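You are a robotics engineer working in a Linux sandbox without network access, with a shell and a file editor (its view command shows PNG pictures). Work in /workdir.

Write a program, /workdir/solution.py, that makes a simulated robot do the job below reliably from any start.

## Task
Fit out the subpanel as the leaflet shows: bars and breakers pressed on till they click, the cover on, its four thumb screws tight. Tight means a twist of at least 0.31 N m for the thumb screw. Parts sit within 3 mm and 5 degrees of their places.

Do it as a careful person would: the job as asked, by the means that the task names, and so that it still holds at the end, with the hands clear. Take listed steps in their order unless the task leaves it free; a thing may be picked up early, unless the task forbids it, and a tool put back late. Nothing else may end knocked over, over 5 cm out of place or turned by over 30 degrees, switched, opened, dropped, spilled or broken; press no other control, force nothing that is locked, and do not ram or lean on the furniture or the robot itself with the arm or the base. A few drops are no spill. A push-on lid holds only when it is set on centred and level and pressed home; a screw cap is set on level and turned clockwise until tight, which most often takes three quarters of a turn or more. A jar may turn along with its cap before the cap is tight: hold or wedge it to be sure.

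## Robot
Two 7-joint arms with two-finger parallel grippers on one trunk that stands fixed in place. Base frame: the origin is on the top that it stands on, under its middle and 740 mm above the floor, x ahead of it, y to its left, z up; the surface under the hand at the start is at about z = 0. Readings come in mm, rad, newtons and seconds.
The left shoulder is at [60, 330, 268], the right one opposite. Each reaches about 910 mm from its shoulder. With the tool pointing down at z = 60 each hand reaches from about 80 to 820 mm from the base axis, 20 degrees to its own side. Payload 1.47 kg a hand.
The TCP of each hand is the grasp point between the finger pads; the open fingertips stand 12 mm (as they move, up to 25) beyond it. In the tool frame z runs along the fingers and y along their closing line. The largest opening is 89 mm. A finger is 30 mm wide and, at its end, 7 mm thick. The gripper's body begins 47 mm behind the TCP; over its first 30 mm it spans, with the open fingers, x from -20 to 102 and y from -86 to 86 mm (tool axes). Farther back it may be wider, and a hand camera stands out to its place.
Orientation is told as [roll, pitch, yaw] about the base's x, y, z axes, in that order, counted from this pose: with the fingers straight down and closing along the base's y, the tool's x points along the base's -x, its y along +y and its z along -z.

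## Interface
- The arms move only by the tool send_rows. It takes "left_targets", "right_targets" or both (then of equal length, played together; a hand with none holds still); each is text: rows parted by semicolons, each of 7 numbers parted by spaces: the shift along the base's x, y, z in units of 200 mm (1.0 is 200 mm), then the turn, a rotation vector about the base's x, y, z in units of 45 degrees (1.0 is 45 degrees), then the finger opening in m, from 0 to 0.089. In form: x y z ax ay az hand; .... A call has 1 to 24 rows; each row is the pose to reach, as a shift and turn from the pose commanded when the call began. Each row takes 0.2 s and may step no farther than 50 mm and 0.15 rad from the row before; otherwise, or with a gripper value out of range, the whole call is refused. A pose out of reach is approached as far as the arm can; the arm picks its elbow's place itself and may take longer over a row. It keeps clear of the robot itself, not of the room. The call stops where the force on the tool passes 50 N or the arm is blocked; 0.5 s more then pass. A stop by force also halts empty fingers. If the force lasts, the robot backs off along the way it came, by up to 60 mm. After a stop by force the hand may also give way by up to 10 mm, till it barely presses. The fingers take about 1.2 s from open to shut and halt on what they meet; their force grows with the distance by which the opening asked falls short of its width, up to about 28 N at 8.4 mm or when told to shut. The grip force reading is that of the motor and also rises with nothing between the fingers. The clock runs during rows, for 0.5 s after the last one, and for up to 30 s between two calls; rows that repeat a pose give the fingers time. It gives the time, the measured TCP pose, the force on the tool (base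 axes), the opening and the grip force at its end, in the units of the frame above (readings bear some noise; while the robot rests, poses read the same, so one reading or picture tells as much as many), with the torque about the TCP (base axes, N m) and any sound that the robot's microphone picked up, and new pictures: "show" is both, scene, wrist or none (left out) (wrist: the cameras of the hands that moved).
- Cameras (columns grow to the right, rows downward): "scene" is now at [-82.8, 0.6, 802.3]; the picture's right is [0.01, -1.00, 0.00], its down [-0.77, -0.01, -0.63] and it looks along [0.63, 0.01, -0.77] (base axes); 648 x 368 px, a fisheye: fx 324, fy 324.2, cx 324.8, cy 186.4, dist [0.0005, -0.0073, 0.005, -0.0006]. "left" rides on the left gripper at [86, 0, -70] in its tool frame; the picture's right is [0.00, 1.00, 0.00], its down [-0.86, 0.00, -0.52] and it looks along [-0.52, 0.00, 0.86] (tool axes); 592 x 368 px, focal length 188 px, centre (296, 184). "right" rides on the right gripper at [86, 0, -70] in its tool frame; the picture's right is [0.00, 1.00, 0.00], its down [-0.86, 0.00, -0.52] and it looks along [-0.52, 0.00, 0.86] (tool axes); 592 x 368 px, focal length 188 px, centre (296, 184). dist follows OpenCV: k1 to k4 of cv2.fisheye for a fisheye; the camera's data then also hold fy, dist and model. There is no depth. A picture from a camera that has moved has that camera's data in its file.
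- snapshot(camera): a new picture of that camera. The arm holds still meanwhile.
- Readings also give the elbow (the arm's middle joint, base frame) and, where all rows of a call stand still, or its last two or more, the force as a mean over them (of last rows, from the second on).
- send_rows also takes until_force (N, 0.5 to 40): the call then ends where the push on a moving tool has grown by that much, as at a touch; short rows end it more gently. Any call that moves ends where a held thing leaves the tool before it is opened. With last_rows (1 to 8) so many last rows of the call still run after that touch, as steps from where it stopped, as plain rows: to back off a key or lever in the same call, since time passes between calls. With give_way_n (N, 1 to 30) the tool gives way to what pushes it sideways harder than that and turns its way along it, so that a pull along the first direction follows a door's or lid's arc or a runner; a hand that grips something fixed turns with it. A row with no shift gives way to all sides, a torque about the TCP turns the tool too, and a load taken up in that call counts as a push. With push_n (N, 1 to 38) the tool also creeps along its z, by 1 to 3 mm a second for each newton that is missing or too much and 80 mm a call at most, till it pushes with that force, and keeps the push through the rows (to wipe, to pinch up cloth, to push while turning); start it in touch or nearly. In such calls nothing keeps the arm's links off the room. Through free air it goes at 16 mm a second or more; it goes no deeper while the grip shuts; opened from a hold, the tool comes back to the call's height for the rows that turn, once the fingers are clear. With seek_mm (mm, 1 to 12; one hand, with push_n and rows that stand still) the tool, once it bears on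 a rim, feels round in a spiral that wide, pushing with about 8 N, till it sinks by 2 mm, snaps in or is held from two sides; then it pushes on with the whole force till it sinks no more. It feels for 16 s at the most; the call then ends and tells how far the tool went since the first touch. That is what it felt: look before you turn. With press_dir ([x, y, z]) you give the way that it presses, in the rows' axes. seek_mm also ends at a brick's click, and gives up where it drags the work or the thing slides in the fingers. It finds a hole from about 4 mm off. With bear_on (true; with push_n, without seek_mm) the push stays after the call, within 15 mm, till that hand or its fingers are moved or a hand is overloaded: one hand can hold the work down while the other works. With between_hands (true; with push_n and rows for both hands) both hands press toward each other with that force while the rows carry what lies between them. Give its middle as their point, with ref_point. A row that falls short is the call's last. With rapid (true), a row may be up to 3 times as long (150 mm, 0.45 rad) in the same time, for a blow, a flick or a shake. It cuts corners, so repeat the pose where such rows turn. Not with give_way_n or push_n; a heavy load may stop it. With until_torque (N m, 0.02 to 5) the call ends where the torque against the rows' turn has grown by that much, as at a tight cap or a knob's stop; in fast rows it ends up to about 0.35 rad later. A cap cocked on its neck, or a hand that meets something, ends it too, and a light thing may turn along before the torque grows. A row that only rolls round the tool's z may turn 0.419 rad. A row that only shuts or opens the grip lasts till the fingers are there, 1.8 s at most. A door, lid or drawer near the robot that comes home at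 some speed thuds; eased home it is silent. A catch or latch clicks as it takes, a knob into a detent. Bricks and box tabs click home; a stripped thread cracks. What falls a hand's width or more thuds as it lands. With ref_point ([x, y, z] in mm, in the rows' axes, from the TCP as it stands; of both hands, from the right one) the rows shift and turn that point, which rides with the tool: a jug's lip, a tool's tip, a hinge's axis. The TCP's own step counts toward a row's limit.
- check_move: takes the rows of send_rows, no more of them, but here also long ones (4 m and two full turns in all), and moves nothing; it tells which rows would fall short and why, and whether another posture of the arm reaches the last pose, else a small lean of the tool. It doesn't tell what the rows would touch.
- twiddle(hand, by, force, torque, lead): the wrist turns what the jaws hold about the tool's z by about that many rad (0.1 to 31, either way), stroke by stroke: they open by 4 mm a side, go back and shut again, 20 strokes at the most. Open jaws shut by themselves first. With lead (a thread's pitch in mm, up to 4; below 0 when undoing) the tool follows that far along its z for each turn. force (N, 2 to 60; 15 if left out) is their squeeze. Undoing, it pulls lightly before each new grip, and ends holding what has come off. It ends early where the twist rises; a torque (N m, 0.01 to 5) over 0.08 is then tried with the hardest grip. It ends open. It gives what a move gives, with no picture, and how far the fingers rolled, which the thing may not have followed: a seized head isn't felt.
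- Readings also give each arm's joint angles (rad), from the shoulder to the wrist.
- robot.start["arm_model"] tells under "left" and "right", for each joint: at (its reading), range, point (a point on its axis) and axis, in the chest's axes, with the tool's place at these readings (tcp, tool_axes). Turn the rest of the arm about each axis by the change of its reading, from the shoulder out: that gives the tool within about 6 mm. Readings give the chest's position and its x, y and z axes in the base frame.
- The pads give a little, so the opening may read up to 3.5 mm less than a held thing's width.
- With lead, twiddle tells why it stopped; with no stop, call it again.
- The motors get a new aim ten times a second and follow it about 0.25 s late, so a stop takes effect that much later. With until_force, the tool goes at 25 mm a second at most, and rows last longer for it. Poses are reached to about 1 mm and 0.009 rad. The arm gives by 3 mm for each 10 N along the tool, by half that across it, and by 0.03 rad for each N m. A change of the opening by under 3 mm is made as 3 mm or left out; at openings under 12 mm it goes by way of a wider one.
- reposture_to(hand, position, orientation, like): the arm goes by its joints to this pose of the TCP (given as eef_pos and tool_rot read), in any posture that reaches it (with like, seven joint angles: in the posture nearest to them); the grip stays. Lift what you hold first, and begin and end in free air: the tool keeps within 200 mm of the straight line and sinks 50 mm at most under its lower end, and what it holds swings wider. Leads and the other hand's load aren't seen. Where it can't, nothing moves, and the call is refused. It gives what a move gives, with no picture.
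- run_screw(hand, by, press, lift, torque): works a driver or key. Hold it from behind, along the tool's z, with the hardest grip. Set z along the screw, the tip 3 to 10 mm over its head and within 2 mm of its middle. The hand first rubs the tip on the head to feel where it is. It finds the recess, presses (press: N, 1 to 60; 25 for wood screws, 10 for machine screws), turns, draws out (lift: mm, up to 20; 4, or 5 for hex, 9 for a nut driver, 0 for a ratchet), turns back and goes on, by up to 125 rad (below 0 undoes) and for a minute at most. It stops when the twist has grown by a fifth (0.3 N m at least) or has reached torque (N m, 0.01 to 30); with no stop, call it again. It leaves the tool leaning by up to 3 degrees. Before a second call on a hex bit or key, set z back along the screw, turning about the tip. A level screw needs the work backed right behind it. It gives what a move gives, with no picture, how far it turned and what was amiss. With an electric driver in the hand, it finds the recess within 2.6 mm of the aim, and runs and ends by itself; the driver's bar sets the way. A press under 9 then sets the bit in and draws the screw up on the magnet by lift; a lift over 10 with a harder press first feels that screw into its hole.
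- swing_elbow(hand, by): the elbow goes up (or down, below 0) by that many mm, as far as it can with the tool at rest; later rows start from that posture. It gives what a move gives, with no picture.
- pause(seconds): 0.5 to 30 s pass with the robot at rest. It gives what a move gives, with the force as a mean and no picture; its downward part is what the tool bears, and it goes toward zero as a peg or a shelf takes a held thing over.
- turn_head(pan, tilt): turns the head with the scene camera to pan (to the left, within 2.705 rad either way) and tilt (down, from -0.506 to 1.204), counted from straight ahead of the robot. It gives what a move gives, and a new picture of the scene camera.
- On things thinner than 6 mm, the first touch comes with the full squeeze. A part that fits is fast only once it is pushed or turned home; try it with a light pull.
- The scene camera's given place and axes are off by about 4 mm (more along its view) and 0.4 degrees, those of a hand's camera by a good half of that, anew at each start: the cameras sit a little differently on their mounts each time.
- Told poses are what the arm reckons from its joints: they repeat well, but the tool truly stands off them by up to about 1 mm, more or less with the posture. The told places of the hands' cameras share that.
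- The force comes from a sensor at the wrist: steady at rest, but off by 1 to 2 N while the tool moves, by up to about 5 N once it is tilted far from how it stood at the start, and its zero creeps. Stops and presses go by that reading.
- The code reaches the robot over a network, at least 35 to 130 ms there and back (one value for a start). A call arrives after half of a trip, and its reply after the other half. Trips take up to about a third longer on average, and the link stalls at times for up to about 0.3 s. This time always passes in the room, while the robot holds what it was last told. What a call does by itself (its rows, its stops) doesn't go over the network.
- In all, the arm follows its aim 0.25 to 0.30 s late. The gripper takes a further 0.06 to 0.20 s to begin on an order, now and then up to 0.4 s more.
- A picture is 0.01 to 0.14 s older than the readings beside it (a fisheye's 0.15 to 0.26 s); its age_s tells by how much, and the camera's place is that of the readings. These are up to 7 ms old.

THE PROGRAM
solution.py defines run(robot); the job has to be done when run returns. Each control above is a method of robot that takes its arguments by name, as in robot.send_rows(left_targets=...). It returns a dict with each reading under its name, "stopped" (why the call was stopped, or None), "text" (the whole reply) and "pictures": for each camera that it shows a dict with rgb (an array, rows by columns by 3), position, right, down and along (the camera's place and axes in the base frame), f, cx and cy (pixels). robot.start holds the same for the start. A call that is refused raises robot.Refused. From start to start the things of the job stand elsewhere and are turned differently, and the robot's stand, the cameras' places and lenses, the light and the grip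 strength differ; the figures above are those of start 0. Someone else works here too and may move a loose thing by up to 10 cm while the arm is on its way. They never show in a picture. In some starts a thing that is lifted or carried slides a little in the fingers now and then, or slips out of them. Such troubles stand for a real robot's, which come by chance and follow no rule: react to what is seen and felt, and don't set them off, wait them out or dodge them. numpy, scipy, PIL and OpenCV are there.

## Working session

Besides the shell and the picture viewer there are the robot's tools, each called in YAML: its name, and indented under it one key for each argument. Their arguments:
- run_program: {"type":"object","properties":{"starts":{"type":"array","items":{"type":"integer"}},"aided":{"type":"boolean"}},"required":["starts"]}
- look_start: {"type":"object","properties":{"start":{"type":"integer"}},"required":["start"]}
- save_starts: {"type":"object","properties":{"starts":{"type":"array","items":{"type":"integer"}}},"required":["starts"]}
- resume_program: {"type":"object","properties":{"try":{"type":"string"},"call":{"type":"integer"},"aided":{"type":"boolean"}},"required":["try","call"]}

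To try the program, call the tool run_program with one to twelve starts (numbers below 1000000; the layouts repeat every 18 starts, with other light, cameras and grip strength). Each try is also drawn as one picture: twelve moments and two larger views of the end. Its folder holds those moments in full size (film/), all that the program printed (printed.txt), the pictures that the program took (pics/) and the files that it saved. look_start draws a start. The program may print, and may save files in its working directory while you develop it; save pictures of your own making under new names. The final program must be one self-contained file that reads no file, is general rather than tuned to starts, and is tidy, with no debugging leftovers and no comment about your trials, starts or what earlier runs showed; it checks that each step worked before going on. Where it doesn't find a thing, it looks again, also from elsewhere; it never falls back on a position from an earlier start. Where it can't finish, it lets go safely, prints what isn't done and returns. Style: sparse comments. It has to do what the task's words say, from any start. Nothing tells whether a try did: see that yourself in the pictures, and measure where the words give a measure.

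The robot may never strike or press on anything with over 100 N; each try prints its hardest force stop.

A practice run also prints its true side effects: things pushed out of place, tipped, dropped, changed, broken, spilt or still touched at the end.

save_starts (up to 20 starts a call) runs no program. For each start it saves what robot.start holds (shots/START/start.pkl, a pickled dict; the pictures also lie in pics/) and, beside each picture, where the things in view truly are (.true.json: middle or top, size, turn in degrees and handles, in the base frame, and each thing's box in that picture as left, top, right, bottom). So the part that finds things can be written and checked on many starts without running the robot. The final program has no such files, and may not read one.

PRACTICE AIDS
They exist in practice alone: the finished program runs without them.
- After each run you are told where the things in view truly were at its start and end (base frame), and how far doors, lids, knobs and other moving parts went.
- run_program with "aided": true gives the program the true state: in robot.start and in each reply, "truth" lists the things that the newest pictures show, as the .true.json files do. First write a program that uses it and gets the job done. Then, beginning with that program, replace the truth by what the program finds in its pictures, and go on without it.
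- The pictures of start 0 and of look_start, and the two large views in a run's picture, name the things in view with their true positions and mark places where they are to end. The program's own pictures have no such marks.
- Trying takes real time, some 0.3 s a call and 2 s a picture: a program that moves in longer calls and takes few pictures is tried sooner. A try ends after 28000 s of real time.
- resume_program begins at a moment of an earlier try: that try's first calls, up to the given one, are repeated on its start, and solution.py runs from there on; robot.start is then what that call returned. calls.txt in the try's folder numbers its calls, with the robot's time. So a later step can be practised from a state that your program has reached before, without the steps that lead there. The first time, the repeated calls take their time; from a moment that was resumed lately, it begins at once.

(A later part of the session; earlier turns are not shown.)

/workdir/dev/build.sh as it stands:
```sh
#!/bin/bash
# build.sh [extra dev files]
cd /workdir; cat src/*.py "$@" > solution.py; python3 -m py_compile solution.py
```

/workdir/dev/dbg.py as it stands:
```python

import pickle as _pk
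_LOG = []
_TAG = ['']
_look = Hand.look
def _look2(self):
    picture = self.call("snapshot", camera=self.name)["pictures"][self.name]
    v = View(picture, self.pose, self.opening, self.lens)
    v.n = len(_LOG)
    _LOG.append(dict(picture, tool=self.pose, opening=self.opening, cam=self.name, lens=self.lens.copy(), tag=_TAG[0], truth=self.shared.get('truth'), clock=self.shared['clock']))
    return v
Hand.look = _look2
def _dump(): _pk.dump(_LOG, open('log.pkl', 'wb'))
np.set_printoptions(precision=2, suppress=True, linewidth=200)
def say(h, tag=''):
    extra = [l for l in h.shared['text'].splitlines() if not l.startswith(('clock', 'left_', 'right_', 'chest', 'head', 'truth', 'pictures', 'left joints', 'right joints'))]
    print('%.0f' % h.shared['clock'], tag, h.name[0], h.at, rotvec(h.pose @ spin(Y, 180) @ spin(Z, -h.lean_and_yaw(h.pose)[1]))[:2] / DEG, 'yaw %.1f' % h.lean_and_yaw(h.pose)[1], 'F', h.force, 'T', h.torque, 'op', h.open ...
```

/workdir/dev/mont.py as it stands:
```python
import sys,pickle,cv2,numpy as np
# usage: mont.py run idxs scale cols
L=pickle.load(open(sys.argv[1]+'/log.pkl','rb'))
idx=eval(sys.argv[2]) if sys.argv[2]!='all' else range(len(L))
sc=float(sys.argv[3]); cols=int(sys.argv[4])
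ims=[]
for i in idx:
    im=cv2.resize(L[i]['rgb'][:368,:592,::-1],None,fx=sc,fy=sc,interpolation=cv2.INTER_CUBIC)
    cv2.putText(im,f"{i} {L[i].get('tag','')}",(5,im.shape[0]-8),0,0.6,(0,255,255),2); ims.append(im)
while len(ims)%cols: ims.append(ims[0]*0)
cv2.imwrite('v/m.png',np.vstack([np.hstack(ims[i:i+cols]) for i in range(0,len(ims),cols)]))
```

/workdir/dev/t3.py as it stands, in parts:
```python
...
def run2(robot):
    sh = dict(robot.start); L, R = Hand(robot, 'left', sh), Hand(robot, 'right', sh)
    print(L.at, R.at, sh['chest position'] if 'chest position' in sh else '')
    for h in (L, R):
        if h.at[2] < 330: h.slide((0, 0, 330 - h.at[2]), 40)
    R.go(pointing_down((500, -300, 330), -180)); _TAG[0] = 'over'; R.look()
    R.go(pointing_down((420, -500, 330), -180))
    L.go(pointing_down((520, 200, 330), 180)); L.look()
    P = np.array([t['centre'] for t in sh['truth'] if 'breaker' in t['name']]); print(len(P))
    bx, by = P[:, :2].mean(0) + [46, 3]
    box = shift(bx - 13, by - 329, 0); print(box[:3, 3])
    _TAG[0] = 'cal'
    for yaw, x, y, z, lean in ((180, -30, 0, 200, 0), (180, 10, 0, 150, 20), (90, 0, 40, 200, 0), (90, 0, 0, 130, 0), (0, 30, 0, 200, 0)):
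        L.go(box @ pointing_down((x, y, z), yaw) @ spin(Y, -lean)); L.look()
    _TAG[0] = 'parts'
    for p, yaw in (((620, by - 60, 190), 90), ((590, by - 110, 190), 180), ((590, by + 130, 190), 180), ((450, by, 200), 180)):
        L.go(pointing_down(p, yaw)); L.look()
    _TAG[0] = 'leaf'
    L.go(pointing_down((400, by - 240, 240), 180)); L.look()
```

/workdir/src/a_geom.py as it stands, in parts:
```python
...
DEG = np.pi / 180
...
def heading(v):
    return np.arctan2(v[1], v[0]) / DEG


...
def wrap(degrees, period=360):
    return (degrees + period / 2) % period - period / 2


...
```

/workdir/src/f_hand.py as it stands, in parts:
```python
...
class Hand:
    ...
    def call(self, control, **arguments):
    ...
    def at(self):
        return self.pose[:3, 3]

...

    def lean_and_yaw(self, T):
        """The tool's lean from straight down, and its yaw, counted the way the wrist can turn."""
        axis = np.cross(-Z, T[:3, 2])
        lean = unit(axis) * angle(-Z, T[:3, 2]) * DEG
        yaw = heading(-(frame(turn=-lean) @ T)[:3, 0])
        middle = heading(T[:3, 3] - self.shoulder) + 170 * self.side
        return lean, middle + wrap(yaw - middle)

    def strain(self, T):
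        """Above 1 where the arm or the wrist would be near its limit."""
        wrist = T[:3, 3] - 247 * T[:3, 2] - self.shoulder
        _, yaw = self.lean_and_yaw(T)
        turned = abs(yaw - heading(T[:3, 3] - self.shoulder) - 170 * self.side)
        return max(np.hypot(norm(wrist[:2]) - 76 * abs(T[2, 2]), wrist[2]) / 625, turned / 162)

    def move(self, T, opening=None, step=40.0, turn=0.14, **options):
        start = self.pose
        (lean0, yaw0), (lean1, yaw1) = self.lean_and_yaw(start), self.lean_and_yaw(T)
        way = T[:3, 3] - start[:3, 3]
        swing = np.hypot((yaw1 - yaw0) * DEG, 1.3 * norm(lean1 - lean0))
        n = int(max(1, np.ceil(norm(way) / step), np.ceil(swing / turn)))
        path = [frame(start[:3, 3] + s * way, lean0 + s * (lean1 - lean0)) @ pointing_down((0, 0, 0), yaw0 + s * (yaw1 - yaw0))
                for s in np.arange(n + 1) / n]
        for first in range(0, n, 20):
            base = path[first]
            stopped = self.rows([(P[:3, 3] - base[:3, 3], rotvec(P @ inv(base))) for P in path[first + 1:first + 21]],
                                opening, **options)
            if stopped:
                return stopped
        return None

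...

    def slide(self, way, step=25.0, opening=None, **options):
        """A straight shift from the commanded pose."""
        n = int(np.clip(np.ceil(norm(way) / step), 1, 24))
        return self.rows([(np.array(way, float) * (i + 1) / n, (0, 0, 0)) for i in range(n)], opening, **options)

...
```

View /workdir/runs/008_start7/film.png

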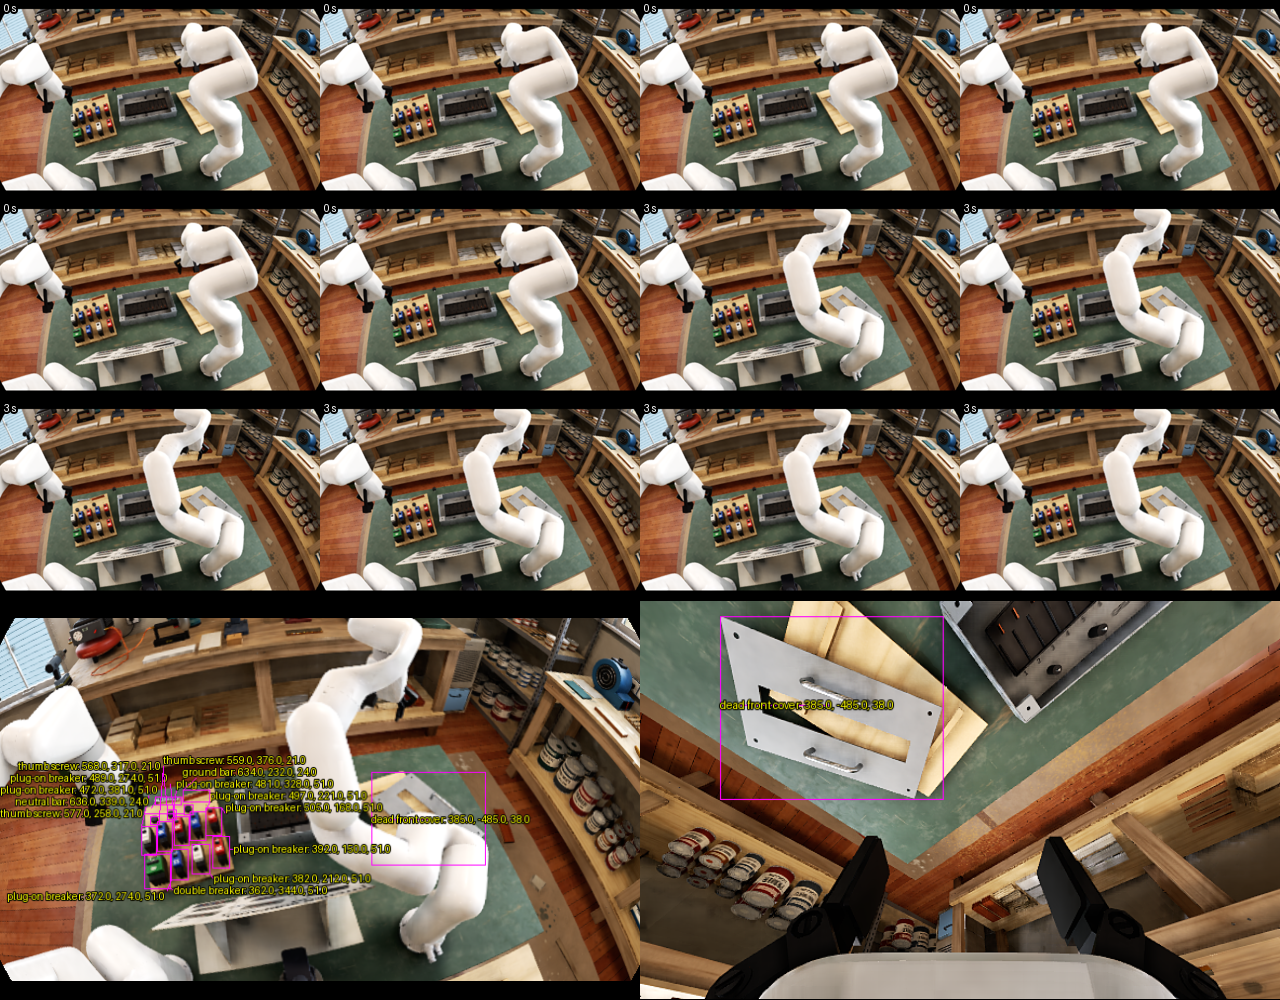

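```bash
cd /workdir; ls runs/008_start7 runs/008_start7/film; python3 - <<'E'
import pickle,numpy as np
np.set_printoptions(precision=2,suppress=True,linewidth=170)
for s in range(18):
    d=pickle.load(open(f'shots/{s}/start.pkl','rb'))
    if s==0: print([k for k in d]); print(d['arm_model']['right'])
    print(s,np.array(d['left_joint angles']),np.array(d['left_elbow']).round(),np.array(d['right_joint angles']),np.array(d['right_elbow']).round(),np.array(d['right_eef_pos']).round())
E
```

```text
runs/008_start7:
calls.txt
film
film.png
log.pkl
pics
printed.txt
solution.py

runs/008_start7/film:
00_0s.png
01_0s.png
02_0s.png
03_0s.png
04_0s.png
05_0s.png
06_3s.png
07_3s.png
08_3s.png
09_3s.png
10_3s.png
11_3s.png
['stopped', 'text', 'clock', 'left_eef_pos', 'left_tool_rot', 'left_ft_force', 'left_torque', 'left_opening', 'left_gripper_force', 'left_joint angles', 'left_elbow', 'right_eef_pos', 'right_tool_rot', 'right_ft_force', 'right_torque', 'right_opening', 'right_gripper_force', 'right_joint angles', 'right_elbow', 'chest position', 'chest axes', 'head pan, tilt', 'pictures', 'arm_model']
{'at': [0.10943, 0.07243, 0.38991, 1.90381, -0.03211, 1.16937, -2.62759], 'range': [[-3.05433, 3.05433], [-2.02458, 2.05949], [-3.05433, 3.05433], [-0.05236, 3.15905], [-3.05433, 3.05433], [-1.65806, 3.10669], [-3.05433, 3.05433]], 'point': [[60.0, -330.0, 0.0], [60.0, -330.0, 0.0], [81.1, -327.7, 292.3], [127.0, -302.6, 288.8], [429.8, -135.8, 226.8], [429.8, -135.8, 226.8], [496.3, -98.8, 129.9]], 'axis': [[0.0, 0.0, 1.0], [-0.1092, 0.994, 0.0], [0.072, 0.0079, 0.9974], [-0.4778, 0.878, 0.0275], [0.8039, 0.4497, -0.3893], [-0.4889, 0.8723, -0.002], [0.0023, -0.0011, -1.0]], 'slides': [False, False, False, False, False, False, False], 'tcp': [496.7, -98.9, -19.9], 'tool_axes':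 [[-1.0, 0.0031, -0.0023], [0.0031, 1.0, -0.0011], [0.0023, -0.0011, -1.0]]}
0 [ 1.04 -0.69 -0.41  2.21 -0.26  1.58 -2.42] [  3. 470. 525.] [ 0.11  0.07  0.39  1.9  -0.03  1.17 -2.63] [ 127. -303.  557.] [497. -99. 248.]
1 [ 1.04 -0.61 -0.57  2.12 -0.32  1.55 -2.58] [ 17. 458. 533.] [ 0.53 -0.08  0.    2.01  0.    1.21 -2.62] [  85. -315.  564.] [ 451. -102.  270.]
2 [ 0.76 -0.49 -0.39  2.21 -0.18  1.39 -2.7 ] [  5. 410. 550.] [ 0.77 -0.06 -0.22  1.98 -0.01  1.22 -2.59] [  92. -315.  564.] [454. -92. 273.]
3 [ 1.34 -0.95 -0.85  2.25 -0.66  1.63 -2.43] [ 48. 552. 466.] [ 0.5   0.02  0.09  1.93 -0.    1.19 -2.54] [ 109. -297.  560.] [459. -60. 257.]
4 [-0.69 -0.22  0.38  2.    0.08  1.34  2.8 ] [ 61. 306. 565.] [ 0.36  0.11  0.31  1.85 -0.04  1.19 -2.46] [ 131. -287.  554.] [462. -24. 251.]
5 [ 1.03 -0.65 -0.57  2.14 -0.33  1.57 -2.58] [ 11. 466. 528.] [ 0.04  0.18  0.47  1.72 -0.09  1.25 -2.62] [ 159. -303.  547.] [531. -95. 268.]
6 [ 1.39 -0.85 -0.81  2.27 -0.58  1.54 -2.33] [ 63. 529. 489.] [ 0.76 -0.24 -0.08  1.94 -0.02  1.43 -2.47] [  50. -345.  565.] [383. -79. 347.]
7 [ 0.76 -0.73 -0.44  2.27 -0.29  1.55 -2.71] [-41. 456. 518.] [-1.83 -0.45  1.66  1.96  0.48  1.18  2.78] [ 145. -217.  530.] [ 549. -330.  216.]
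8 [ 1.22 -0.61 -0.75  2.3  -0.42  1.34 -2.47] [ 46. 472. 529.] [ 1.15 -0.26 -0.63  2.06 -0.16  1.3  -2.56] [  74. -374.  562.] [ 438. -150.  298.]
9 [ 1.37 -0.86 -0.85  2.18 -0.61  1.61 -2.43] [ 59. 533. 485.] [ 0.65 -0.2   0.03  1.93  0.01  1.41 -2.46] [  54. -333.  566.] [386. -64. 341.]
10 [ 1.23 -0.42 -1.05  2.15 -0.38  1.23 -2.8 ] [ 71. 435. 546.] [ 0.75 -0.23 -0.07  2.04 -0.02  1.32 -2.46] [  51. -343.  565.] [384. -76. 310.]
11 [ 0.98 -0.79 -0.55  2.21 -0.38  1.64 -2.59] [-16. 492. 506.] [ 0.68 -0.11  0.06  2.    0.01  1.25 -2.41] [  74. -315.  565.] [391. -30. 284.]
12 [ 0.6   0.83 -2.    2.19  0.74  1.44  1.44] [254. 255. 481.] [ 1.84 -0.79 -1.5   1.93 -0.81  1.37 -2.57] [ 165. -513.  478.] [ 550. -330.  216.]
13 [-0.78 -0.42  0.12  2.08  0.05  1.48  2.46] [ 14. 276. 557.] [ 0.75  0.07  0.1   1.83 -0.01  1.25 -2.29] [ 109. -278.  557.] [389.  42. 276.]
14 [ 1.43 -0.86 -0.76  2.14 -0.56  1.69 -2.33] [ 69. 531. 487.] [ 0.07  0.15  0.47  1.73 -0.07  1.28 -2.58] [ 148. -300.  551.] [512. -78. 278.]
15 [ 1.29 -0.49 -0.98  2.1  -0.41  1.35 -2.67] [ 70. 450. 540.] [ 0.95 -0.18 -0.44  2.04 -0.08  1.27 -2.6 ] [  75. -348.  565.] [ 443. -134.  291.]
16 [ 1.45 -0.74 -0.8   2.11 -0.51  1.59 -2.35] [ 76. 505. 508.] [ 0.79 -0.26 -0.13  2.04 -0.03  1.36 -2.47] [  47. -353.  565.] [382. -88. 321.]
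17 [ 1.31 -0.74 -0.76  2.22 -0.48  1.51 -2.41] [ 52. 503. 510.] [ 0.67 -0.12  0.06  1.97  0.01  1.29 -2.42] [  71. -317.  565.] [390. -34. 298.]
```

```bash
cd /workdir; python3 - <<'E'
import re
s=open('src/f_hand.py').read()
s=s.replace('''        middle = heading(T[:3, 3] - self.shoulder) + 170 * self.side
        return lean, middle + wrap(yaw - middle)
''','''        middle = heading(T[:3, 3] - self.shoulder) + (180 + wrist) * self.side
        return lean, middle + wrap(yaw - middle)
''').replace("def lean_and_yaw(self, T):","def lean_and_yaw(self, T, wrist=0.0):")
s=s.replace("turned = abs(yaw - heading(T[:3, 3] - self.shoulder) - 170 * self.side)","turned = abs(yaw - heading(T[:3, 3] - self.shoulder) - 180 * self.side)")
s=s.replace("(lean0, yaw0), (lean1, yaw1) = self.lean_and_yaw(start), self.lean_and_yaw(T)","lean0, yaw0 = self.lean_and_yaw(start, self.shared[self.name + \"_joint angles\"][6] / DEG)\n        lean1, yaw1 = self.lean_and_yaw(T)")
s=s.replace('''    def slide(self''','''    def unwind(self):
        """Takes the arm to its waiting place, with the elbow up and the wrist in the middle of its range."""
        if self.at[2] < 320:
            self.slide((0, 0, 330 - self.at[2]), 40)
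        self.call("reposture_to", hand=self.name, position=[450, 330 * self.side, 330], orientation=[0, 0, np.pi],
                  like=[0, -0.1, 0, 1.85, 0, 1.4, 0])

    def slide(self''')
open('src/f_hand.py','w').write(s)
t=open('dev/t3.py').read()
t=t.replace("        if h.at[2] < 330: h.slide((0, 0, 330 - h.at[2]), 40)\n","        pass\n    for h in (R, L): h.unwind()\n")
t=t.replace("    print(L.at, R.at, sh['chest position'] if 'chest position' in sh else '')\n","").replace("; print(len(P))","").replace("; print(box[:3, 3])","")
open('dev/t3.py','w').write(t)
d=open('dev/dbg.py').read()
d=d.replace("clock=self.shared['clock']))","clock=self.shared['clock'], joints=self.shared[self.name + '_joint angles'], elbow=self.shared[self.name + '_elbow']))")
open('dev/dbg.py','w').write(d)
E
dev/build.sh dev/dbg.py dev/t3.py; python3 dev/mont.py runs/008_start2 all 0.75 4
```

```text
(no output)
```

run_program:
  starts: [7,9,10,11,12,13,14,15,16,17]
  aided: true

```text
start 7: the program ran to its end; ended at 39 s after 28 calls; force stops 0; side effects: none; picture: runs/009_start7/film.png
truly, at the start (base frame, mm): dead front cover middle [385.0, -485.0, 38.0], turned -154.0 degrees; double breaker middle [362.0, 344.0, 51.0], turned 99.0 degrees; plug-on breaker middle [505.0, 168.0, 51.0], turned 99.0 degrees; plug-on breaker middle [472.0, 381.0, 51.0], turned 99.0 degrees; plug-on breaker middle [392.0, 150.0, 51.0], turned 99.0 degrees; plug-on breaker middle [497.0, 221.0, 51.0], turned 99.0 degrees; plug-on breaker middle [382.0, 212.0, 51.0], turned 99.0 degrees; plug-on breaker middle [481.0, 328.0, 51.0], turned 99.0 degrees; plug-on breaker middle [489.0, 274.0, 51.0], turned 99.0 degrees; plug-on breaker middle [372.0, 274.0, 51.0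], turned 99.0 degrees; neutral bar middle [636.0, 339.0, 24.0], turned -97.0 degrees; ground bar middle [634.0, 232.0, 24.0], turned 99.0 degrees; thumb screw middle [689.0, 119.0, 14.0], turned 166.0 degrees; thumb screw middle [577.0, 258.0, 21.0], turned 99.0 degrees; thumb screw middle [568.0, 317.0, 21.0], turned 99.0 degrees; thumb screw middle [559.0, 376.0, 21.0], turned 99.0 degrees
truly, at the end (base frame, mm): dead front cover middle [385.0, -485.0, 38.0], turned -154.0 degrees; double breaker middle [362.0, 344.0, 51.0], turned 99.0 degrees; plug-on breaker middle [505.0, 168.0, 51.0], turned 99.0 degrees; plug-on breaker middle [472.0, 381.0, 51.0], turned 99.0 degrees; plug-on breaker middle [392.0, 150.0, 51.0], turned 99.0 degrees; plug-on breaker middle [497.0, 221.0, 51.0], turned 99.0 degrees; plug-on breaker middle [382.0, 212.0, 51.0], turned 99.0 degrees; plug-on breaker middle [481.0, 328.0, 51.0], turned 99.0 degrees; plug-on breaker middle [489.0, 274.0, 51.0], turned 99.0 degrees; plug-on breaker middle [372.0, 274.0, 51.0], turned 99.0 degrees; neutral bar middle [636.0, 339.0, 24.0], turned -97.0 degrees; ground bar middle [634.0, 232.0, 24.0], turned 99.0 degrees; thumb screw middle [577.0, 258.0, 21.0], turned 99.0 degrees; thumb screw middle [568.0, 317.0, 21.0], turned 99.0 degrees; thumb screw middle [559.0, 376.0, 21.0], turned 99.0 degrees; subpanel box middle [498.0, -70.0, 28.0], turned 90.0 degrees

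start 9: the program ran to its end; ended at 37 s after 28 calls; force stops 0; side effects: none; picture: runs/009_start9/film.png
truly, at the start (base frame, mm): dead front cover middle [523.0, -439.0, 38.0], turned 17.0 degrees; double breaker middle [403.0, 393.0, 51.0], turned 90.0 degrees; plug-on breaker middle [518.0, 197.0, 51.0], turned 90.0 degrees; plug-on breaker middle [518.0, 413.0, 51.0], turned 90.0 degrees; plug-on breaker middle [403.0, 197.0, 51.0], turned 90.0 degrees; plug-on breaker middle [518.0, 251.0, 51.0], turned 90.0 degrees; plug-on breaker middle [403.0, 260.0, 51.0], turned 90.0 degrees; plug-on breaker middle [518.0, 359.0, 51.0], turned 90.0 degrees; plug-on breaker middle [518.0, 305.0, 51.0], turned 90.0 degrees; plug-on breaker middle [403.0, 323.0, 51.0], turned 90.0 degrees; neutral bar middle [655.0, 369.0, 24.0], turned 90.0 degrees; ground bar middle [655.0, 241.0, 24.0], turned 90.0 degrees; thumb screw middle [603.0, 215.0, 21.0], turned 90.0 degrees; thumb screw middle [603.0, 275.0, 21.0], turned 90.0 degrees; thumb screw middle [674.0, 495.0, 14.0], turned -76.0 degrees; thumb screw middle [603.0, 395.0, 21.0], turned 90.0 degrees
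truly, at the end (base frame, mm): dead front cover middle [523.0, -439.0, 38.0], turned 17.0 degrees; double breaker middle [403.0, 393.0, 51.0], turned 90.0 degrees; plug-on breaker middle [518.0, 197.0, 51.0], turned 90.0 degrees; plug-on breaker middle [518.0, 413.0, 51.0], turned 90.0 degrees; plug-on breaker middle [403.0, 197.0, 51.0], turned 90.0 degrees; plug-on breaker middle [518.0, 251.0, 51.0], turned 90.0 degrees; plug-on breaker middle [403.0, 260.0, 51.0], turned 90.0 degrees; plug-on breaker middle [518.0, 359.0, 51.0], turned 90.0 degrees; plug-on breaker middle [518.0, 305.0, 51.0], turned 90.0 degrees; plug-on breaker middle [403.0, 323.0, 51.0], turned 90.0 degrees; neutral bar middle [655.0, 369.0, 24.0], turned 90.0 degrees; ground bar middle [655.0, 241.0, 24.0], turned 90.0 degrees; thumb screw middle [603.0, 215.0, 21.0], turned 90.0 degrees; thumb screw middle [603.0, 275.0, 21.0], turned 90.0 degrees; thumb screw middle [674.0, 495.0, 14.0], turned -76.0 degrees; thumb screw middle [603.0, 395.0, 21.0], turned 90.0 degrees

start 10: the program ran to its end; ended at 38 s after 29 calls; force stops 0; side effects: none; picture: runs/009_start10/film.png
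truly, at the start (base frame, mm): dead front cover middle [546.0, -510.0, 34.0], turned 103.0 degrees; double breaker middle [403.0, 293.0, 51.0], turned 90.0 degrees; plug-on breaker middle [518.0, 97.0, 51.0], turned 90.0 degrees; plug-on breaker middle [518.0, 313.0, 51.0], turned 90.0 degrees; plug-on breaker middle [403.0, 97.0, 51.0], turned 90.0 degrees; plug-on breaker middle [518.0, 151.0, 51.0], turned 90.0 degrees; plug-on breaker middle [403.0, 160.0, 51.0], turned 90.0 degrees; plug-on breaker middle [518.0, 259.0, 51.0], turned 90.0 degrees; plug-on breaker middle [518.0, 205.0, 51.0], turned 90.0 degrees; plug-on breaker middle [403.0, 223.0, 51.0], turned 90.0 degrees; neutral bar middle [655.0, 269.0, 24.0], turned 90.0 degrees; ground bar middle [688.0, 118.0, 6.0], turned -92.0 degrees; thumb screw middle [601.0, 374.0, 14.0], turned -165.0 degrees; thumb screw middle [603.0, 175.0, 21.0], turned 90.0 degrees; thumb screw middle [603.0, 235.0, 21.0], turned 90.0 degrees; thumb screw middle [603.0, 295.0, 21.0], turned 90.0 degrees
truly, at the end (base frame, mm): dead front cover middle [546.0, -510.0, 34.0], turned 103.0 degrees; double breaker middle [403.0, 293.0, 51.0], turned 90.0 degrees; plug-on breaker middle [518.0, 97.0, 51.0], turned 90.0 degrees; plug-on breaker middle [518.0, 313.0, 51.0], turned 90.0 degrees; plug-on breaker middle [403.0, 97.0, 51.0], turned 90.0 degrees; plug-on breaker middle [518.0, 151.0, 51.0], turned 90.0 degrees; plug-on breaker middle [403.0, 160.0, 51.0], turned 90.0 degrees; plug-on breaker middle [518.0, 259.0, 51.0], turned 90.0 degrees; plug-on breaker middle [518.0, 205.0, 51.0], turned 90.0 degrees; plug-on breaker middle [403.0, 223.0, 51.0], turned 90.0 degrees; neutral bar middle [655.0, 269.0, 24.0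], turned 90.0 degrees; ground bar middle [688.0, 118.0, 6.0], turned -92.0 degrees; thumb screw middle [601.0, 374.0, 14.0], turned -165.0 degrees; thumb screw middle [603.0, 235.0, 21.0], turned 90.0 degrees; subpanel box middle [498.0, -120.0, 28.0], turned 90.0 degrees; subpanel leaflet middle [185.0, -37.0, 133.0], turned 94.0 degrees

start 11: the program ran to its end; ended at 36 s after 28 calls; force stops 0; side effects: none; picture: runs/009_start11/film.png
truly, at the start (base frame, mm): dead front cover middle [424.0, -394.0, 38.0], turned -171.0 degrees; double breaker middle [403.0, 393.0, 51.0], turned 90.0 degrees; plug-on breaker middle [518.0, 197.0, 51.0], turned 90.0 degrees; plug-on breaker middle [518.0, 413.0, 51.0], turned 90.0 degrees; plug-on breaker middle [403.0, 197.0, 51.0], turned 90.0 degrees; plug-on breaker middle [518.0, 251.0, 51.0], turned 90.0 degrees; plug-on breaker middle [403.0, 260.0, 51.0], turned 90.0 degrees; plug-on breaker middle [518.0, 359.0, 51.0], turned 90.0 degrees; plug-on breaker middle [518.0, 305.0, 51.0], turned 90.0 degrees; plug-on breaker middle [403.0, 323.0, 51.0], turned 90.0 degrees; neutral bar middle [655.0, 369.0, 24.0], turned 90.0 degrees; ground bar middle [655.0, 241.0, 24.0], turned 90.0 degrees; thumb screw middle [617.0, 143.0, 14.0], turned 165.0 degrees; thumb screw middle [587.0, 446.0, 9.0], turned 108.0 degrees; thumb screw middle [603.0, 396.0, 21.0], turned -20.0 degrees; thumb screw middle [690.0, 418.0, 14.0], turned -5.0 degrees
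truly, at the end (base frame, mm): dead front cover middle [424.0, -394.0, 38.0], turned -171.0 degrees; double breaker middle [403.0, 393.0, 51.0], turned 90.0 degrees; plug-on breaker middle [518.0, 197.0, 51.0], turned 90.0 degrees; plug-on breaker middle [518.0, 413.0, 51.0], turned 90.0 degrees; plug-on breaker middle [403.0, 197.0, 51.0], turned 90.0 degrees; plug-on breaker middle [518.0, 251.0, 51.0], turned 90.0 degrees; plug-on breaker middle [403.0, 260.0, 51.0], turned 90.0 degrees; plug-on breaker middle [518.0, 359.0, 51.0], turned 90.0 degrees; plug-on breaker middle [518.0, 305.0, 51.0], turned 90.0 degrees; plug-on breaker middle [403.0, 323.0, 51.0], turned 90.0 degrees; neutral bar middle [655.0, 369.0, 24.0], turned 90.0 degrees; ground bar middle [655.0, 241.0, 24.0], turned 90.0 degrees; thumb screw middle [603.0, 396.0, 21.0], turned -20.0 degrees; thumb screw middle [690.0, 418.0, 14.0], turned -5.0 degrees; subpanel leaflet middle [226.0, 58.0, 133.0], turned 93.0 degrees; subpanel box middle [498.0, -20.0, 28.0], turned 90.0 degrees

start 12: the program ran to its end; ended at 41 s after 29 calls; force stops 0; side effects: none; picture: runs/009_start12/film.png
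truly, at the start (base frame, mm): dead front cover middle [518.0, -424.0, 37.0], turned -61.0 degrees; double breaker middle [394.0, 384.0, 51.0], turned 90.0 degrees; plug-on breaker middle [509.0, 188.0, 51.0], turned 90.0 degrees; plug-on breaker middle [509.0, 404.0, 51.0], turned 90.0 degrees; plug-on breaker middle [394.0, 188.0, 51.0], turned 90.0 degrees; plug-on breaker middle [509.0, 242.0, 51.0], turned 90.0 degrees; plug-on breaker middle [394.0, 251.0, 51.0], turned 90.0 degrees; plug-on breaker middle [509.0, 350.0, 51.0], turned 90.0 degrees; plug-on breaker middle [509.0, 296.0, 51.0], turned 90.0 degrees; plug-on breaker middle [394.0, 314.0, 51.0], turned 90.0 degrees; neutral bar middle [658.0, 388.0, 24.0], turned 86.0 degrees; ground bar middle [650.0, 161.0, 22.0], turned 81.0 degrees; thumb screw middle [594.0, 206.0, 21.0], turned 90.0 degrees; thumb screw middle [594.0, 266.0, 21.0], turned 90.0 degrees; thumb screw middle [594.0, 326.0, 21.0], turned 90.0 degrees; thumb screw middle [567.0, 502.0, 12.0], turned 138.0 degrees
truly, at the end (base frame, mm): dead front cover middle [518.0, -424.0, 37.0], turned -61.0 degrees; double breaker middle [394.0, 384.0, 51.0], turned 90.0 degrees; plug-on breaker middle [509.0, 188.0, 51.0], turned 90.0 degrees; plug-on breaker middle [509.0, 404.0, 51.0], turned 90.0 degrees; plug-on breaker middle [394.0, 188.0, 51.0], turned 90.0 degrees; plug-on breaker middle [509.0, 242.0, 51.0], turned 90.0 degrees; plug-on breaker middle [394.0, 251.0, 51.0], turned 90.0 degrees; plug-on breaker middle [509.0, 350.0, 51.0], turned 90.0 degrees; plug-on breaker middle [509.0, 296.0, 51.0], turned 90.0 degrees; plug-on breaker middle [394.0, 314.0, 51.0], turned 90.0 degrees; neutral bar middle [658.0, 388.0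, 24.0], turned 86.0 degrees; thumb screw middle [567.0, 502.0, 12.0], turned 138.0 degrees; subpanel box middle [498.0, -20.0, 28.0], turned 90.0 degrees; subpanel leaflet middle [183.0, 58.0, 133.0], turned 87.0 degrees; breaker board middle [504.0, 296.0, 9.0], turned 90.0 degrees; cover rest middle [493.0, -346.0, 10.0], turned 105.0 degrees

start 13: the program ran to its end; ended at 37 s after 28 calls; force stops 0; side effects: none; picture: runs/009_start13/film.png
truly, at the start (base frame, mm): dead front cover middle [534.0, -291.0, 38.0], turned 42.0 degrees; double breaker middle [375.0, 486.0, 51.0], turned 100.0 degrees; plug-on breaker middle [523.0, 313.0, 51.0], turned 100.0 degrees; plug-on breaker middle [485.0, 526.0, 51.0], turned 100.0 degrees; plug-on breaker middle [410.0, 293.0, 51.0], turned 100.0 degrees; plug-on breaker middle [513.0, 366.0, 51.0], turned 100.0 degrees; plug-on breaker middle [399.0, 355.0, 51.0], turned 100.0 degrees; plug-on breaker middle [494.0, 472.0, 51.0], turned 100.0 degrees; plug-on breaker middle [504.0, 419.0, 51.0], turned 100.0 degrees; plug-on breaker middle [388.0, 417.0, 51.0], turned 100.0 degrees; neutral bar middle [622.0, 491.0, 24.0], turned -97.0 degrees; ground bar middle [665.0, 319.0, 24.0], turned 99.0 degrees; thumb screw middle [603.0, 346.0, 21.0], turned 100.0 degrees; thumb screw middle [593.0, 405.0, 21.0], turned 100.0 degrees; thumb screw middle [582.0, 464.0, 21.0], turned 100.0 degrees; thumb screw middle [572.0, 523.0, 21.0], turned 100.0 degrees
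truly, at the end (base frame, mm): dead front cover middle [534.0, -291.0, 38.0], turned 42.0 degrees; double breaker middle [375.0, 486.0, 51.0], turned 100.0 degrees; plug-on breaker middle [523.0, 313.0, 51.0], turned 100.0 degrees; plug-on breaker middle [485.0, 526.0, 51.0], turned 100.0 degrees; plug-on breaker middle [410.0, 293.0, 51.0], turned 100.0 degrees; plug-on breaker middle [513.0, 366.0, 51.0], turned 100.0 degrees; plug-on breaker middle [399.0, 355.0, 51.0], turned 100.0 degrees; plug-on breaker middle [494.0, 472.0, 51.0], turned 100.0 degrees; plug-on breaker middle [504.0, 419.0, 51.0], turned 100.0 degrees; plug-on breaker middle [388.0, 417.0, 51.0], turned 100.0 degrees; neutral bar middle [622.0, 491.0, 24.0], turned -97.0 degrees; thumb screw middle [593.0, 405.0, 21.0], turned 100.0 degrees; thumb screw middle [582.0, 464.0, 21.0], turned 100.0 degrees; thumb screw middle [572.0, 523.0, 21.0], turned 100.0 degrees; subpanel box middle [498.0, 80.0, 28.0], turned 90.0 degrees; subpanel leaflet middle [205.0, -31.0, 133.0], turned 94.0 degrees

start 14: the program ran to its end; ended at 38 s after 28 calls; force stops 0; side effects: none; picture: runs/009_start14/film.png
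truly, at the start (base frame, mm): dead front cover middle [429.0, -469.0, 38.0], turned 17.0 degrees; double breaker middle [403.0, 343.0, 51.0], turned 90.0 degrees; plug-on breaker middle [518.0, 147.0, 51.0], turned 90.0 degrees; plug-on breaker middle [518.0, 363.0, 51.0], turned 90.0 degrees; plug-on breaker middle [403.0, 147.0, 51.0], turned 90.0 degrees; plug-on breaker middle [518.0, 201.0, 51.0], turned 90.0 degrees; plug-on breaker middle [403.0, 210.0, 51.0], turned 90.0 degrees; plug-on breaker middle [518.0, 309.0, 51.0], turned 90.0 degrees; plug-on breaker middle [518.0, 255.0, 51.0], turned 90.0 degrees; plug-on breaker middle [403.0, 273.0, 51.0], turned 90.0 degrees; neutral bar middle [709.0, 373.0, 6.0], turned -95.0 degrees; ground bar middle [642.0, 265.0, 24.0], turned -82.0 degrees; thumb screw middle [603.0, 165.0, 21.0], turned 90.0 degrees; thumb screw middle [603.0, 225.0, 21.0], turned 90.0 degrees; thumb screw middle [603.0, 285.0, 21.0], turned 90.0 degrees; thumb screw middle [599.0, 396.0, 14.0], turned -161.0 degrees
truly, at the end (base frame, mm): dead front cover middle [429.0, -469.0, 38.0], turned 17.0 degrees; double breaker middle [403.0, 343.0, 51.0], turned 90.0 degrees; plug-on breaker middle [518.0, 147.0, 51.0], turned 90.0 degrees; plug-on breaker middle [518.0, 363.0, 51.0], turned 90.0 degrees; plug-on breaker middle [403.0, 147.0, 51.0], turned 90.0 degrees; plug-on breaker middle [518.0, 201.0, 51.0], turned 90.0 degrees; plug-on breaker middle [403.0, 210.0, 51.0], turned 90.0 degrees; plug-on breaker middle [518.0, 309.0, 51.0], turned 90.0 degrees; plug-on breaker middle [518.0, 255.0, 51.0], turned 90.0 degrees; plug-on breaker middle [403.0, 273.0, 51.0], turned 90.0 degrees; neutral bar middle [709.0, 373.0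, 6.0], turned -95.0 degrees; ground bar middle [642.0, 265.0, 24.0], turned -82.0 degrees; thumb screw middle [603.0, 165.0, 21.0], turned 90.0 degrees; thumb screw middle [603.0, 225.0, 21.0], turned 90.0 degrees; thumb screw middle [603.0, 285.0, 21.0], turned 90.0 degrees; thumb screw middle [599.0, 396.0, 14.0], turned -161.0 degrees

start 15: the program ran to its end; ended at 42 s after 29 calls; force stops 0; side effects: none; picture: runs/009_start15/film.png
truly, at the start (base frame, mm): dead front cover middle [472.0, -466.0, 38.0], turned -174.0 degrees; double breaker middle [390.0, 285.0, 51.0], turned 89.0 degrees; plug-on breaker middle [500.0, 87.0, 51.0], turned 89.0 degrees; plug-on breaker middle [505.0, 303.0, 51.0], turned 89.0 degrees; plug-on breaker middle [385.0, 89.0, 51.0], turned 89.0 degrees; plug-on breaker middle [502.0, 141.0, 51.0], turned 89.0 degrees; plug-on breaker middle [387.0, 152.0, 51.0], turned 89.0 degrees; plug-on breaker middle [504.0, 249.0, 51.0], turned 89.0 degrees; plug-on breaker middle [503.0, 195.0, 51.0], turned 89.0 degrees; plug-on breaker middle [388.0, 215.0, 51.0], turned 89.0 degrees; neutral bar middle [650.0, 330.0, 21.0], turned -91.0 degrees; ground bar middle [654.0, 78.0, 24.0], turned 52.0 degrees; thumb screw middle [592.0, 375.0, 12.0], turned -2.0 degrees; thumb screw middle [452.0, 345.0, 14.0], turned 0.0 degrees; thumb screw middle [588.0, 223.0, 21.0], turned 89.0 degrees; thumb screw middle [590.0, 283.0, 21.0], turned 89.0 degrees
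truly, at the end (base frame, mm): dead front cover middle [472.0, -466.0, 38.0], turned -174.0 degrees; double breaker middle [390.0, 285.0, 51.0], turned 89.0 degrees; plug-on breaker middle [500.0, 87.0, 51.0], turned 89.0 degrees; plug-on breaker middle [505.0, 303.0, 51.0], turned 89.0 degrees; plug-on breaker middle [385.0, 89.0, 51.0], turned 89.0 degrees; plug-on breaker middle [502.0, 141.0, 51.0], turned 89.0 degrees; plug-on breaker middle [387.0, 152.0, 51.0], turned 89.0 degrees; plug-on breaker middle [504.0, 249.0, 51.0], turned 89.0 degrees; plug-on breaker middle [503.0, 195.0, 51.0], turned 89.0 degrees; plug-on breaker middle [388.0, 215.0, 51.0], turned 89.0 degrees; neutral bar middle [650.0, 330.0, 21.0], turned -91.0 degrees; ground bar middle [654.0, 78.0, 24.0], turned 52.0 degrees; thumb screw middle [592.0, 375.0, 12.0], turned -2.0 degrees; thumb screw middle [452.0, 345.0, 14.0], turned 0.0 degrees; thumb screw middle [588.0, 223.0, 21.0], turned 89.0 degrees; thumb screw middle [590.0, 283.0, 21.0], turned 89.0 degrees

start 16: the program crashed; ended at 21 s after 14 calls; force stops 0; side effects: none; picture: runs/009_start16/film.png
truly, at the start (base frame, mm): dead front cover middle [501.0, -557.0, 37.0], turned -108.0 degrees; double breaker middle [424.0, 292.0, 51.0], turned 87.0 degrees; plug-on breaker middle [529.0, 91.0, 51.0], turned 87.0 degrees; plug-on breaker middle [540.0, 306.0, 51.0], turned 87.0 degrees; plug-on breaker middle [414.0, 96.0, 51.0], turned 87.0 degrees; plug-on breaker middle [532.0, 144.0, 51.0], turned 87.0 degrees; plug-on breaker middle [418.0, 159.0, 51.0], turned 87.0 degrees; plug-on breaker middle [537.0, 252.0, 51.0], turned 87.0 degrees; plug-on breaker middle [535.0, 198.0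, 51.0], turned 87.0 degrees; plug-on breaker middle [421.0, 222.0, 51.0], turned 87.0 degrees; neutral bar middle [704.0, 185.0, 6.0], turned 93.0 degrees; ground bar middle [652.0, 60.0, 23.0], turned -95.0 degrees; thumb screw middle [615.0, 104.0, 21.0], turned 87.0 degrees; thumb screw middle [618.0, 164.0, 21.0], turned 87.0 degrees; thumb screw middle [621.0, 224.0, 21.0], turned 87.0 degrees; thumb screw middle [624.0, 372.0, 12.0], turned -15.0 degrees
truly, at the end (base frame, mm): dead front cover middle [501.0, -557.0, 37.0], turned -108.0 degrees; double breaker middle [424.0, 292.0, 51.0], turned 87.0 degrees; plug-on breaker middle [529.0, 91.0, 51.0], turned 87.0 degrees; plug-on breaker middle [414.0, 96.0, 51.0], turned 87.0 degrees; plug-on breaker middle [532.0, 144.0, 51.0], turned 87.0 degrees; plug-on breaker middle [418.0, 159.0, 51.0], turned 87.0 degrees; plug-on breaker middle [535.0, 198.0, 51.0], turned 87.0 degrees; plug-on breaker middle [421.0, 222.0, 51.0], turned 87.0 degrees; ground bar middle [652.0, 60.0, 23.0], turned -95.0 degrees; thumb screw middle [615.0, 104.0, 21.0], turned 87.0 degrees; thumb screw middle [618.0, 164.0, 21.0], turned 87.0 degrees; thumb screw middle [621.0, 224.0, 21.0], turned 87.0 degrees; subpanel box middle [498.0, -120.0, 28.0], turned 90.0 degrees; subpanel leaflet middle [205.0, -31.0, 133.0], turned 91.0 degrees; cover rest middle [505.0, -458.0, 10.0], turned 106.0 degrees; breaker board middle [530.0, 199.0, 9.0], turned 87.0 degrees
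Traceback (most recent call last):
  File "solution.py", line 584, in run
    try: run2(robot)
         ~~~~^^^^^^^
  File "solution.py", line 599, in run2
    L.go(box @ pointing_down((x, y, z), yaw) @ spin(Y, -lean)); L.look()
    ~~~~^^^^^^^^^^^^^^^^^^^^^^^^^^^^^^^^^^^^^^^^^^^^^^^^^^^^^^
  File "solution.py", line 541, in go
    raise Trouble(f"the {self.name} hand does not get to {np.round(T[:3, 3])}")
<run_path>.Trouble: the left hand does not get to [ 526. -130.  150.]

start 17: the program ran to its end; ended at 42 s after 29 calls; force stops 0; side effects: none; picture: runs/009_start17/film.png
truly, at the start (base frame, mm): dead front cover middle [396.0, -487.0, 38.0], turned 36.0 degrees; double breaker middle [402.0, 344.0, 51.0], turned 88.0 degrees; plug-on breaker middle [511.0, 145.0, 51.0], turned 88.0 degrees; plug-on breaker middle [517.0, 361.0, 51.0], turned 88.0 degrees; plug-on breaker middle [396.0, 148.0, 51.0], turned 88.0 degrees; plug-on breaker middle [513.0, 199.0, 51.0], turned 88.0 degrees; plug-on breaker middle [398.0, 211.0, 51.0], turned 88.0 degrees; plug-on breaker middle [516.0, 307.0, 51.0], turned 88.0 degrees; plug-on breaker middle [514.0, 253.0, 51.0], turned 88.0 degrees; plug-on breaker middle [400.0, 274.0, 51.0], turned 88.0 degrees; neutral bar middle [684.0, 349.0, 20.0], turned 55.0 degrees; ground bar middle [649.0, 185.0, 24.0], turned 88.0 degrees; thumb screw middle [597.0, 160.0, 21.0], turned 88.0 degrees; thumb screw middle [598.0, 220.0, 21.0], turned 88.0 degrees; thumb screw middle [600.0, 280.0, 21.0], turned 88.0 degrees; thumb screw middle [613.0, 441.0, 14.0], turned -101.0 degrees
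truly, at the end (base frame, mm): dead front cover middle [396.0, -487.0, 38.0], turned 36.0 degrees; double breaker middle [402.0, 344.0, 51.0], turned 88.0 degrees; plug-on breaker middle [511.0, 145.0, 51.0], turned 88.0 degrees; plug-on breaker middle [517.0, 361.0, 51.0], turned 88.0 degrees; plug-on breaker middle [396.0, 148.0, 51.0], turned 88.0 degrees; plug-on breaker middle [513.0, 199.0, 51.0], turned 88.0 degrees; plug-on breaker middle [398.0, 211.0, 51.0], turned 88.0 degrees; plug-on breaker middle [516.0, 307.0, 51.0], turned 88.0 degrees; plug-on breaker middle [514.0, 253.0, 51.0], turned 88.0 degrees; plug-on breaker middle [400.0, 274.0, 51.0], turned 88.0 degrees; neutral bar middle [684.0, 349.0, 20.0], turned 55.0 degrees; ground bar middle [649.0, 185.0, 24.0], turned 88.0 degrees; thumb screw middle [597.0, 160.0, 21.0], turned 88.0 degrees; thumb screw middle [598.0, 220.0, 21.0], turned 88.0 degrees; thumb screw middle [600.0, 280.0, 21.0], turned 88.0 degrees; thumb screw middle [613.0, 441.0, 14.0], turned -101.0 degrees
```

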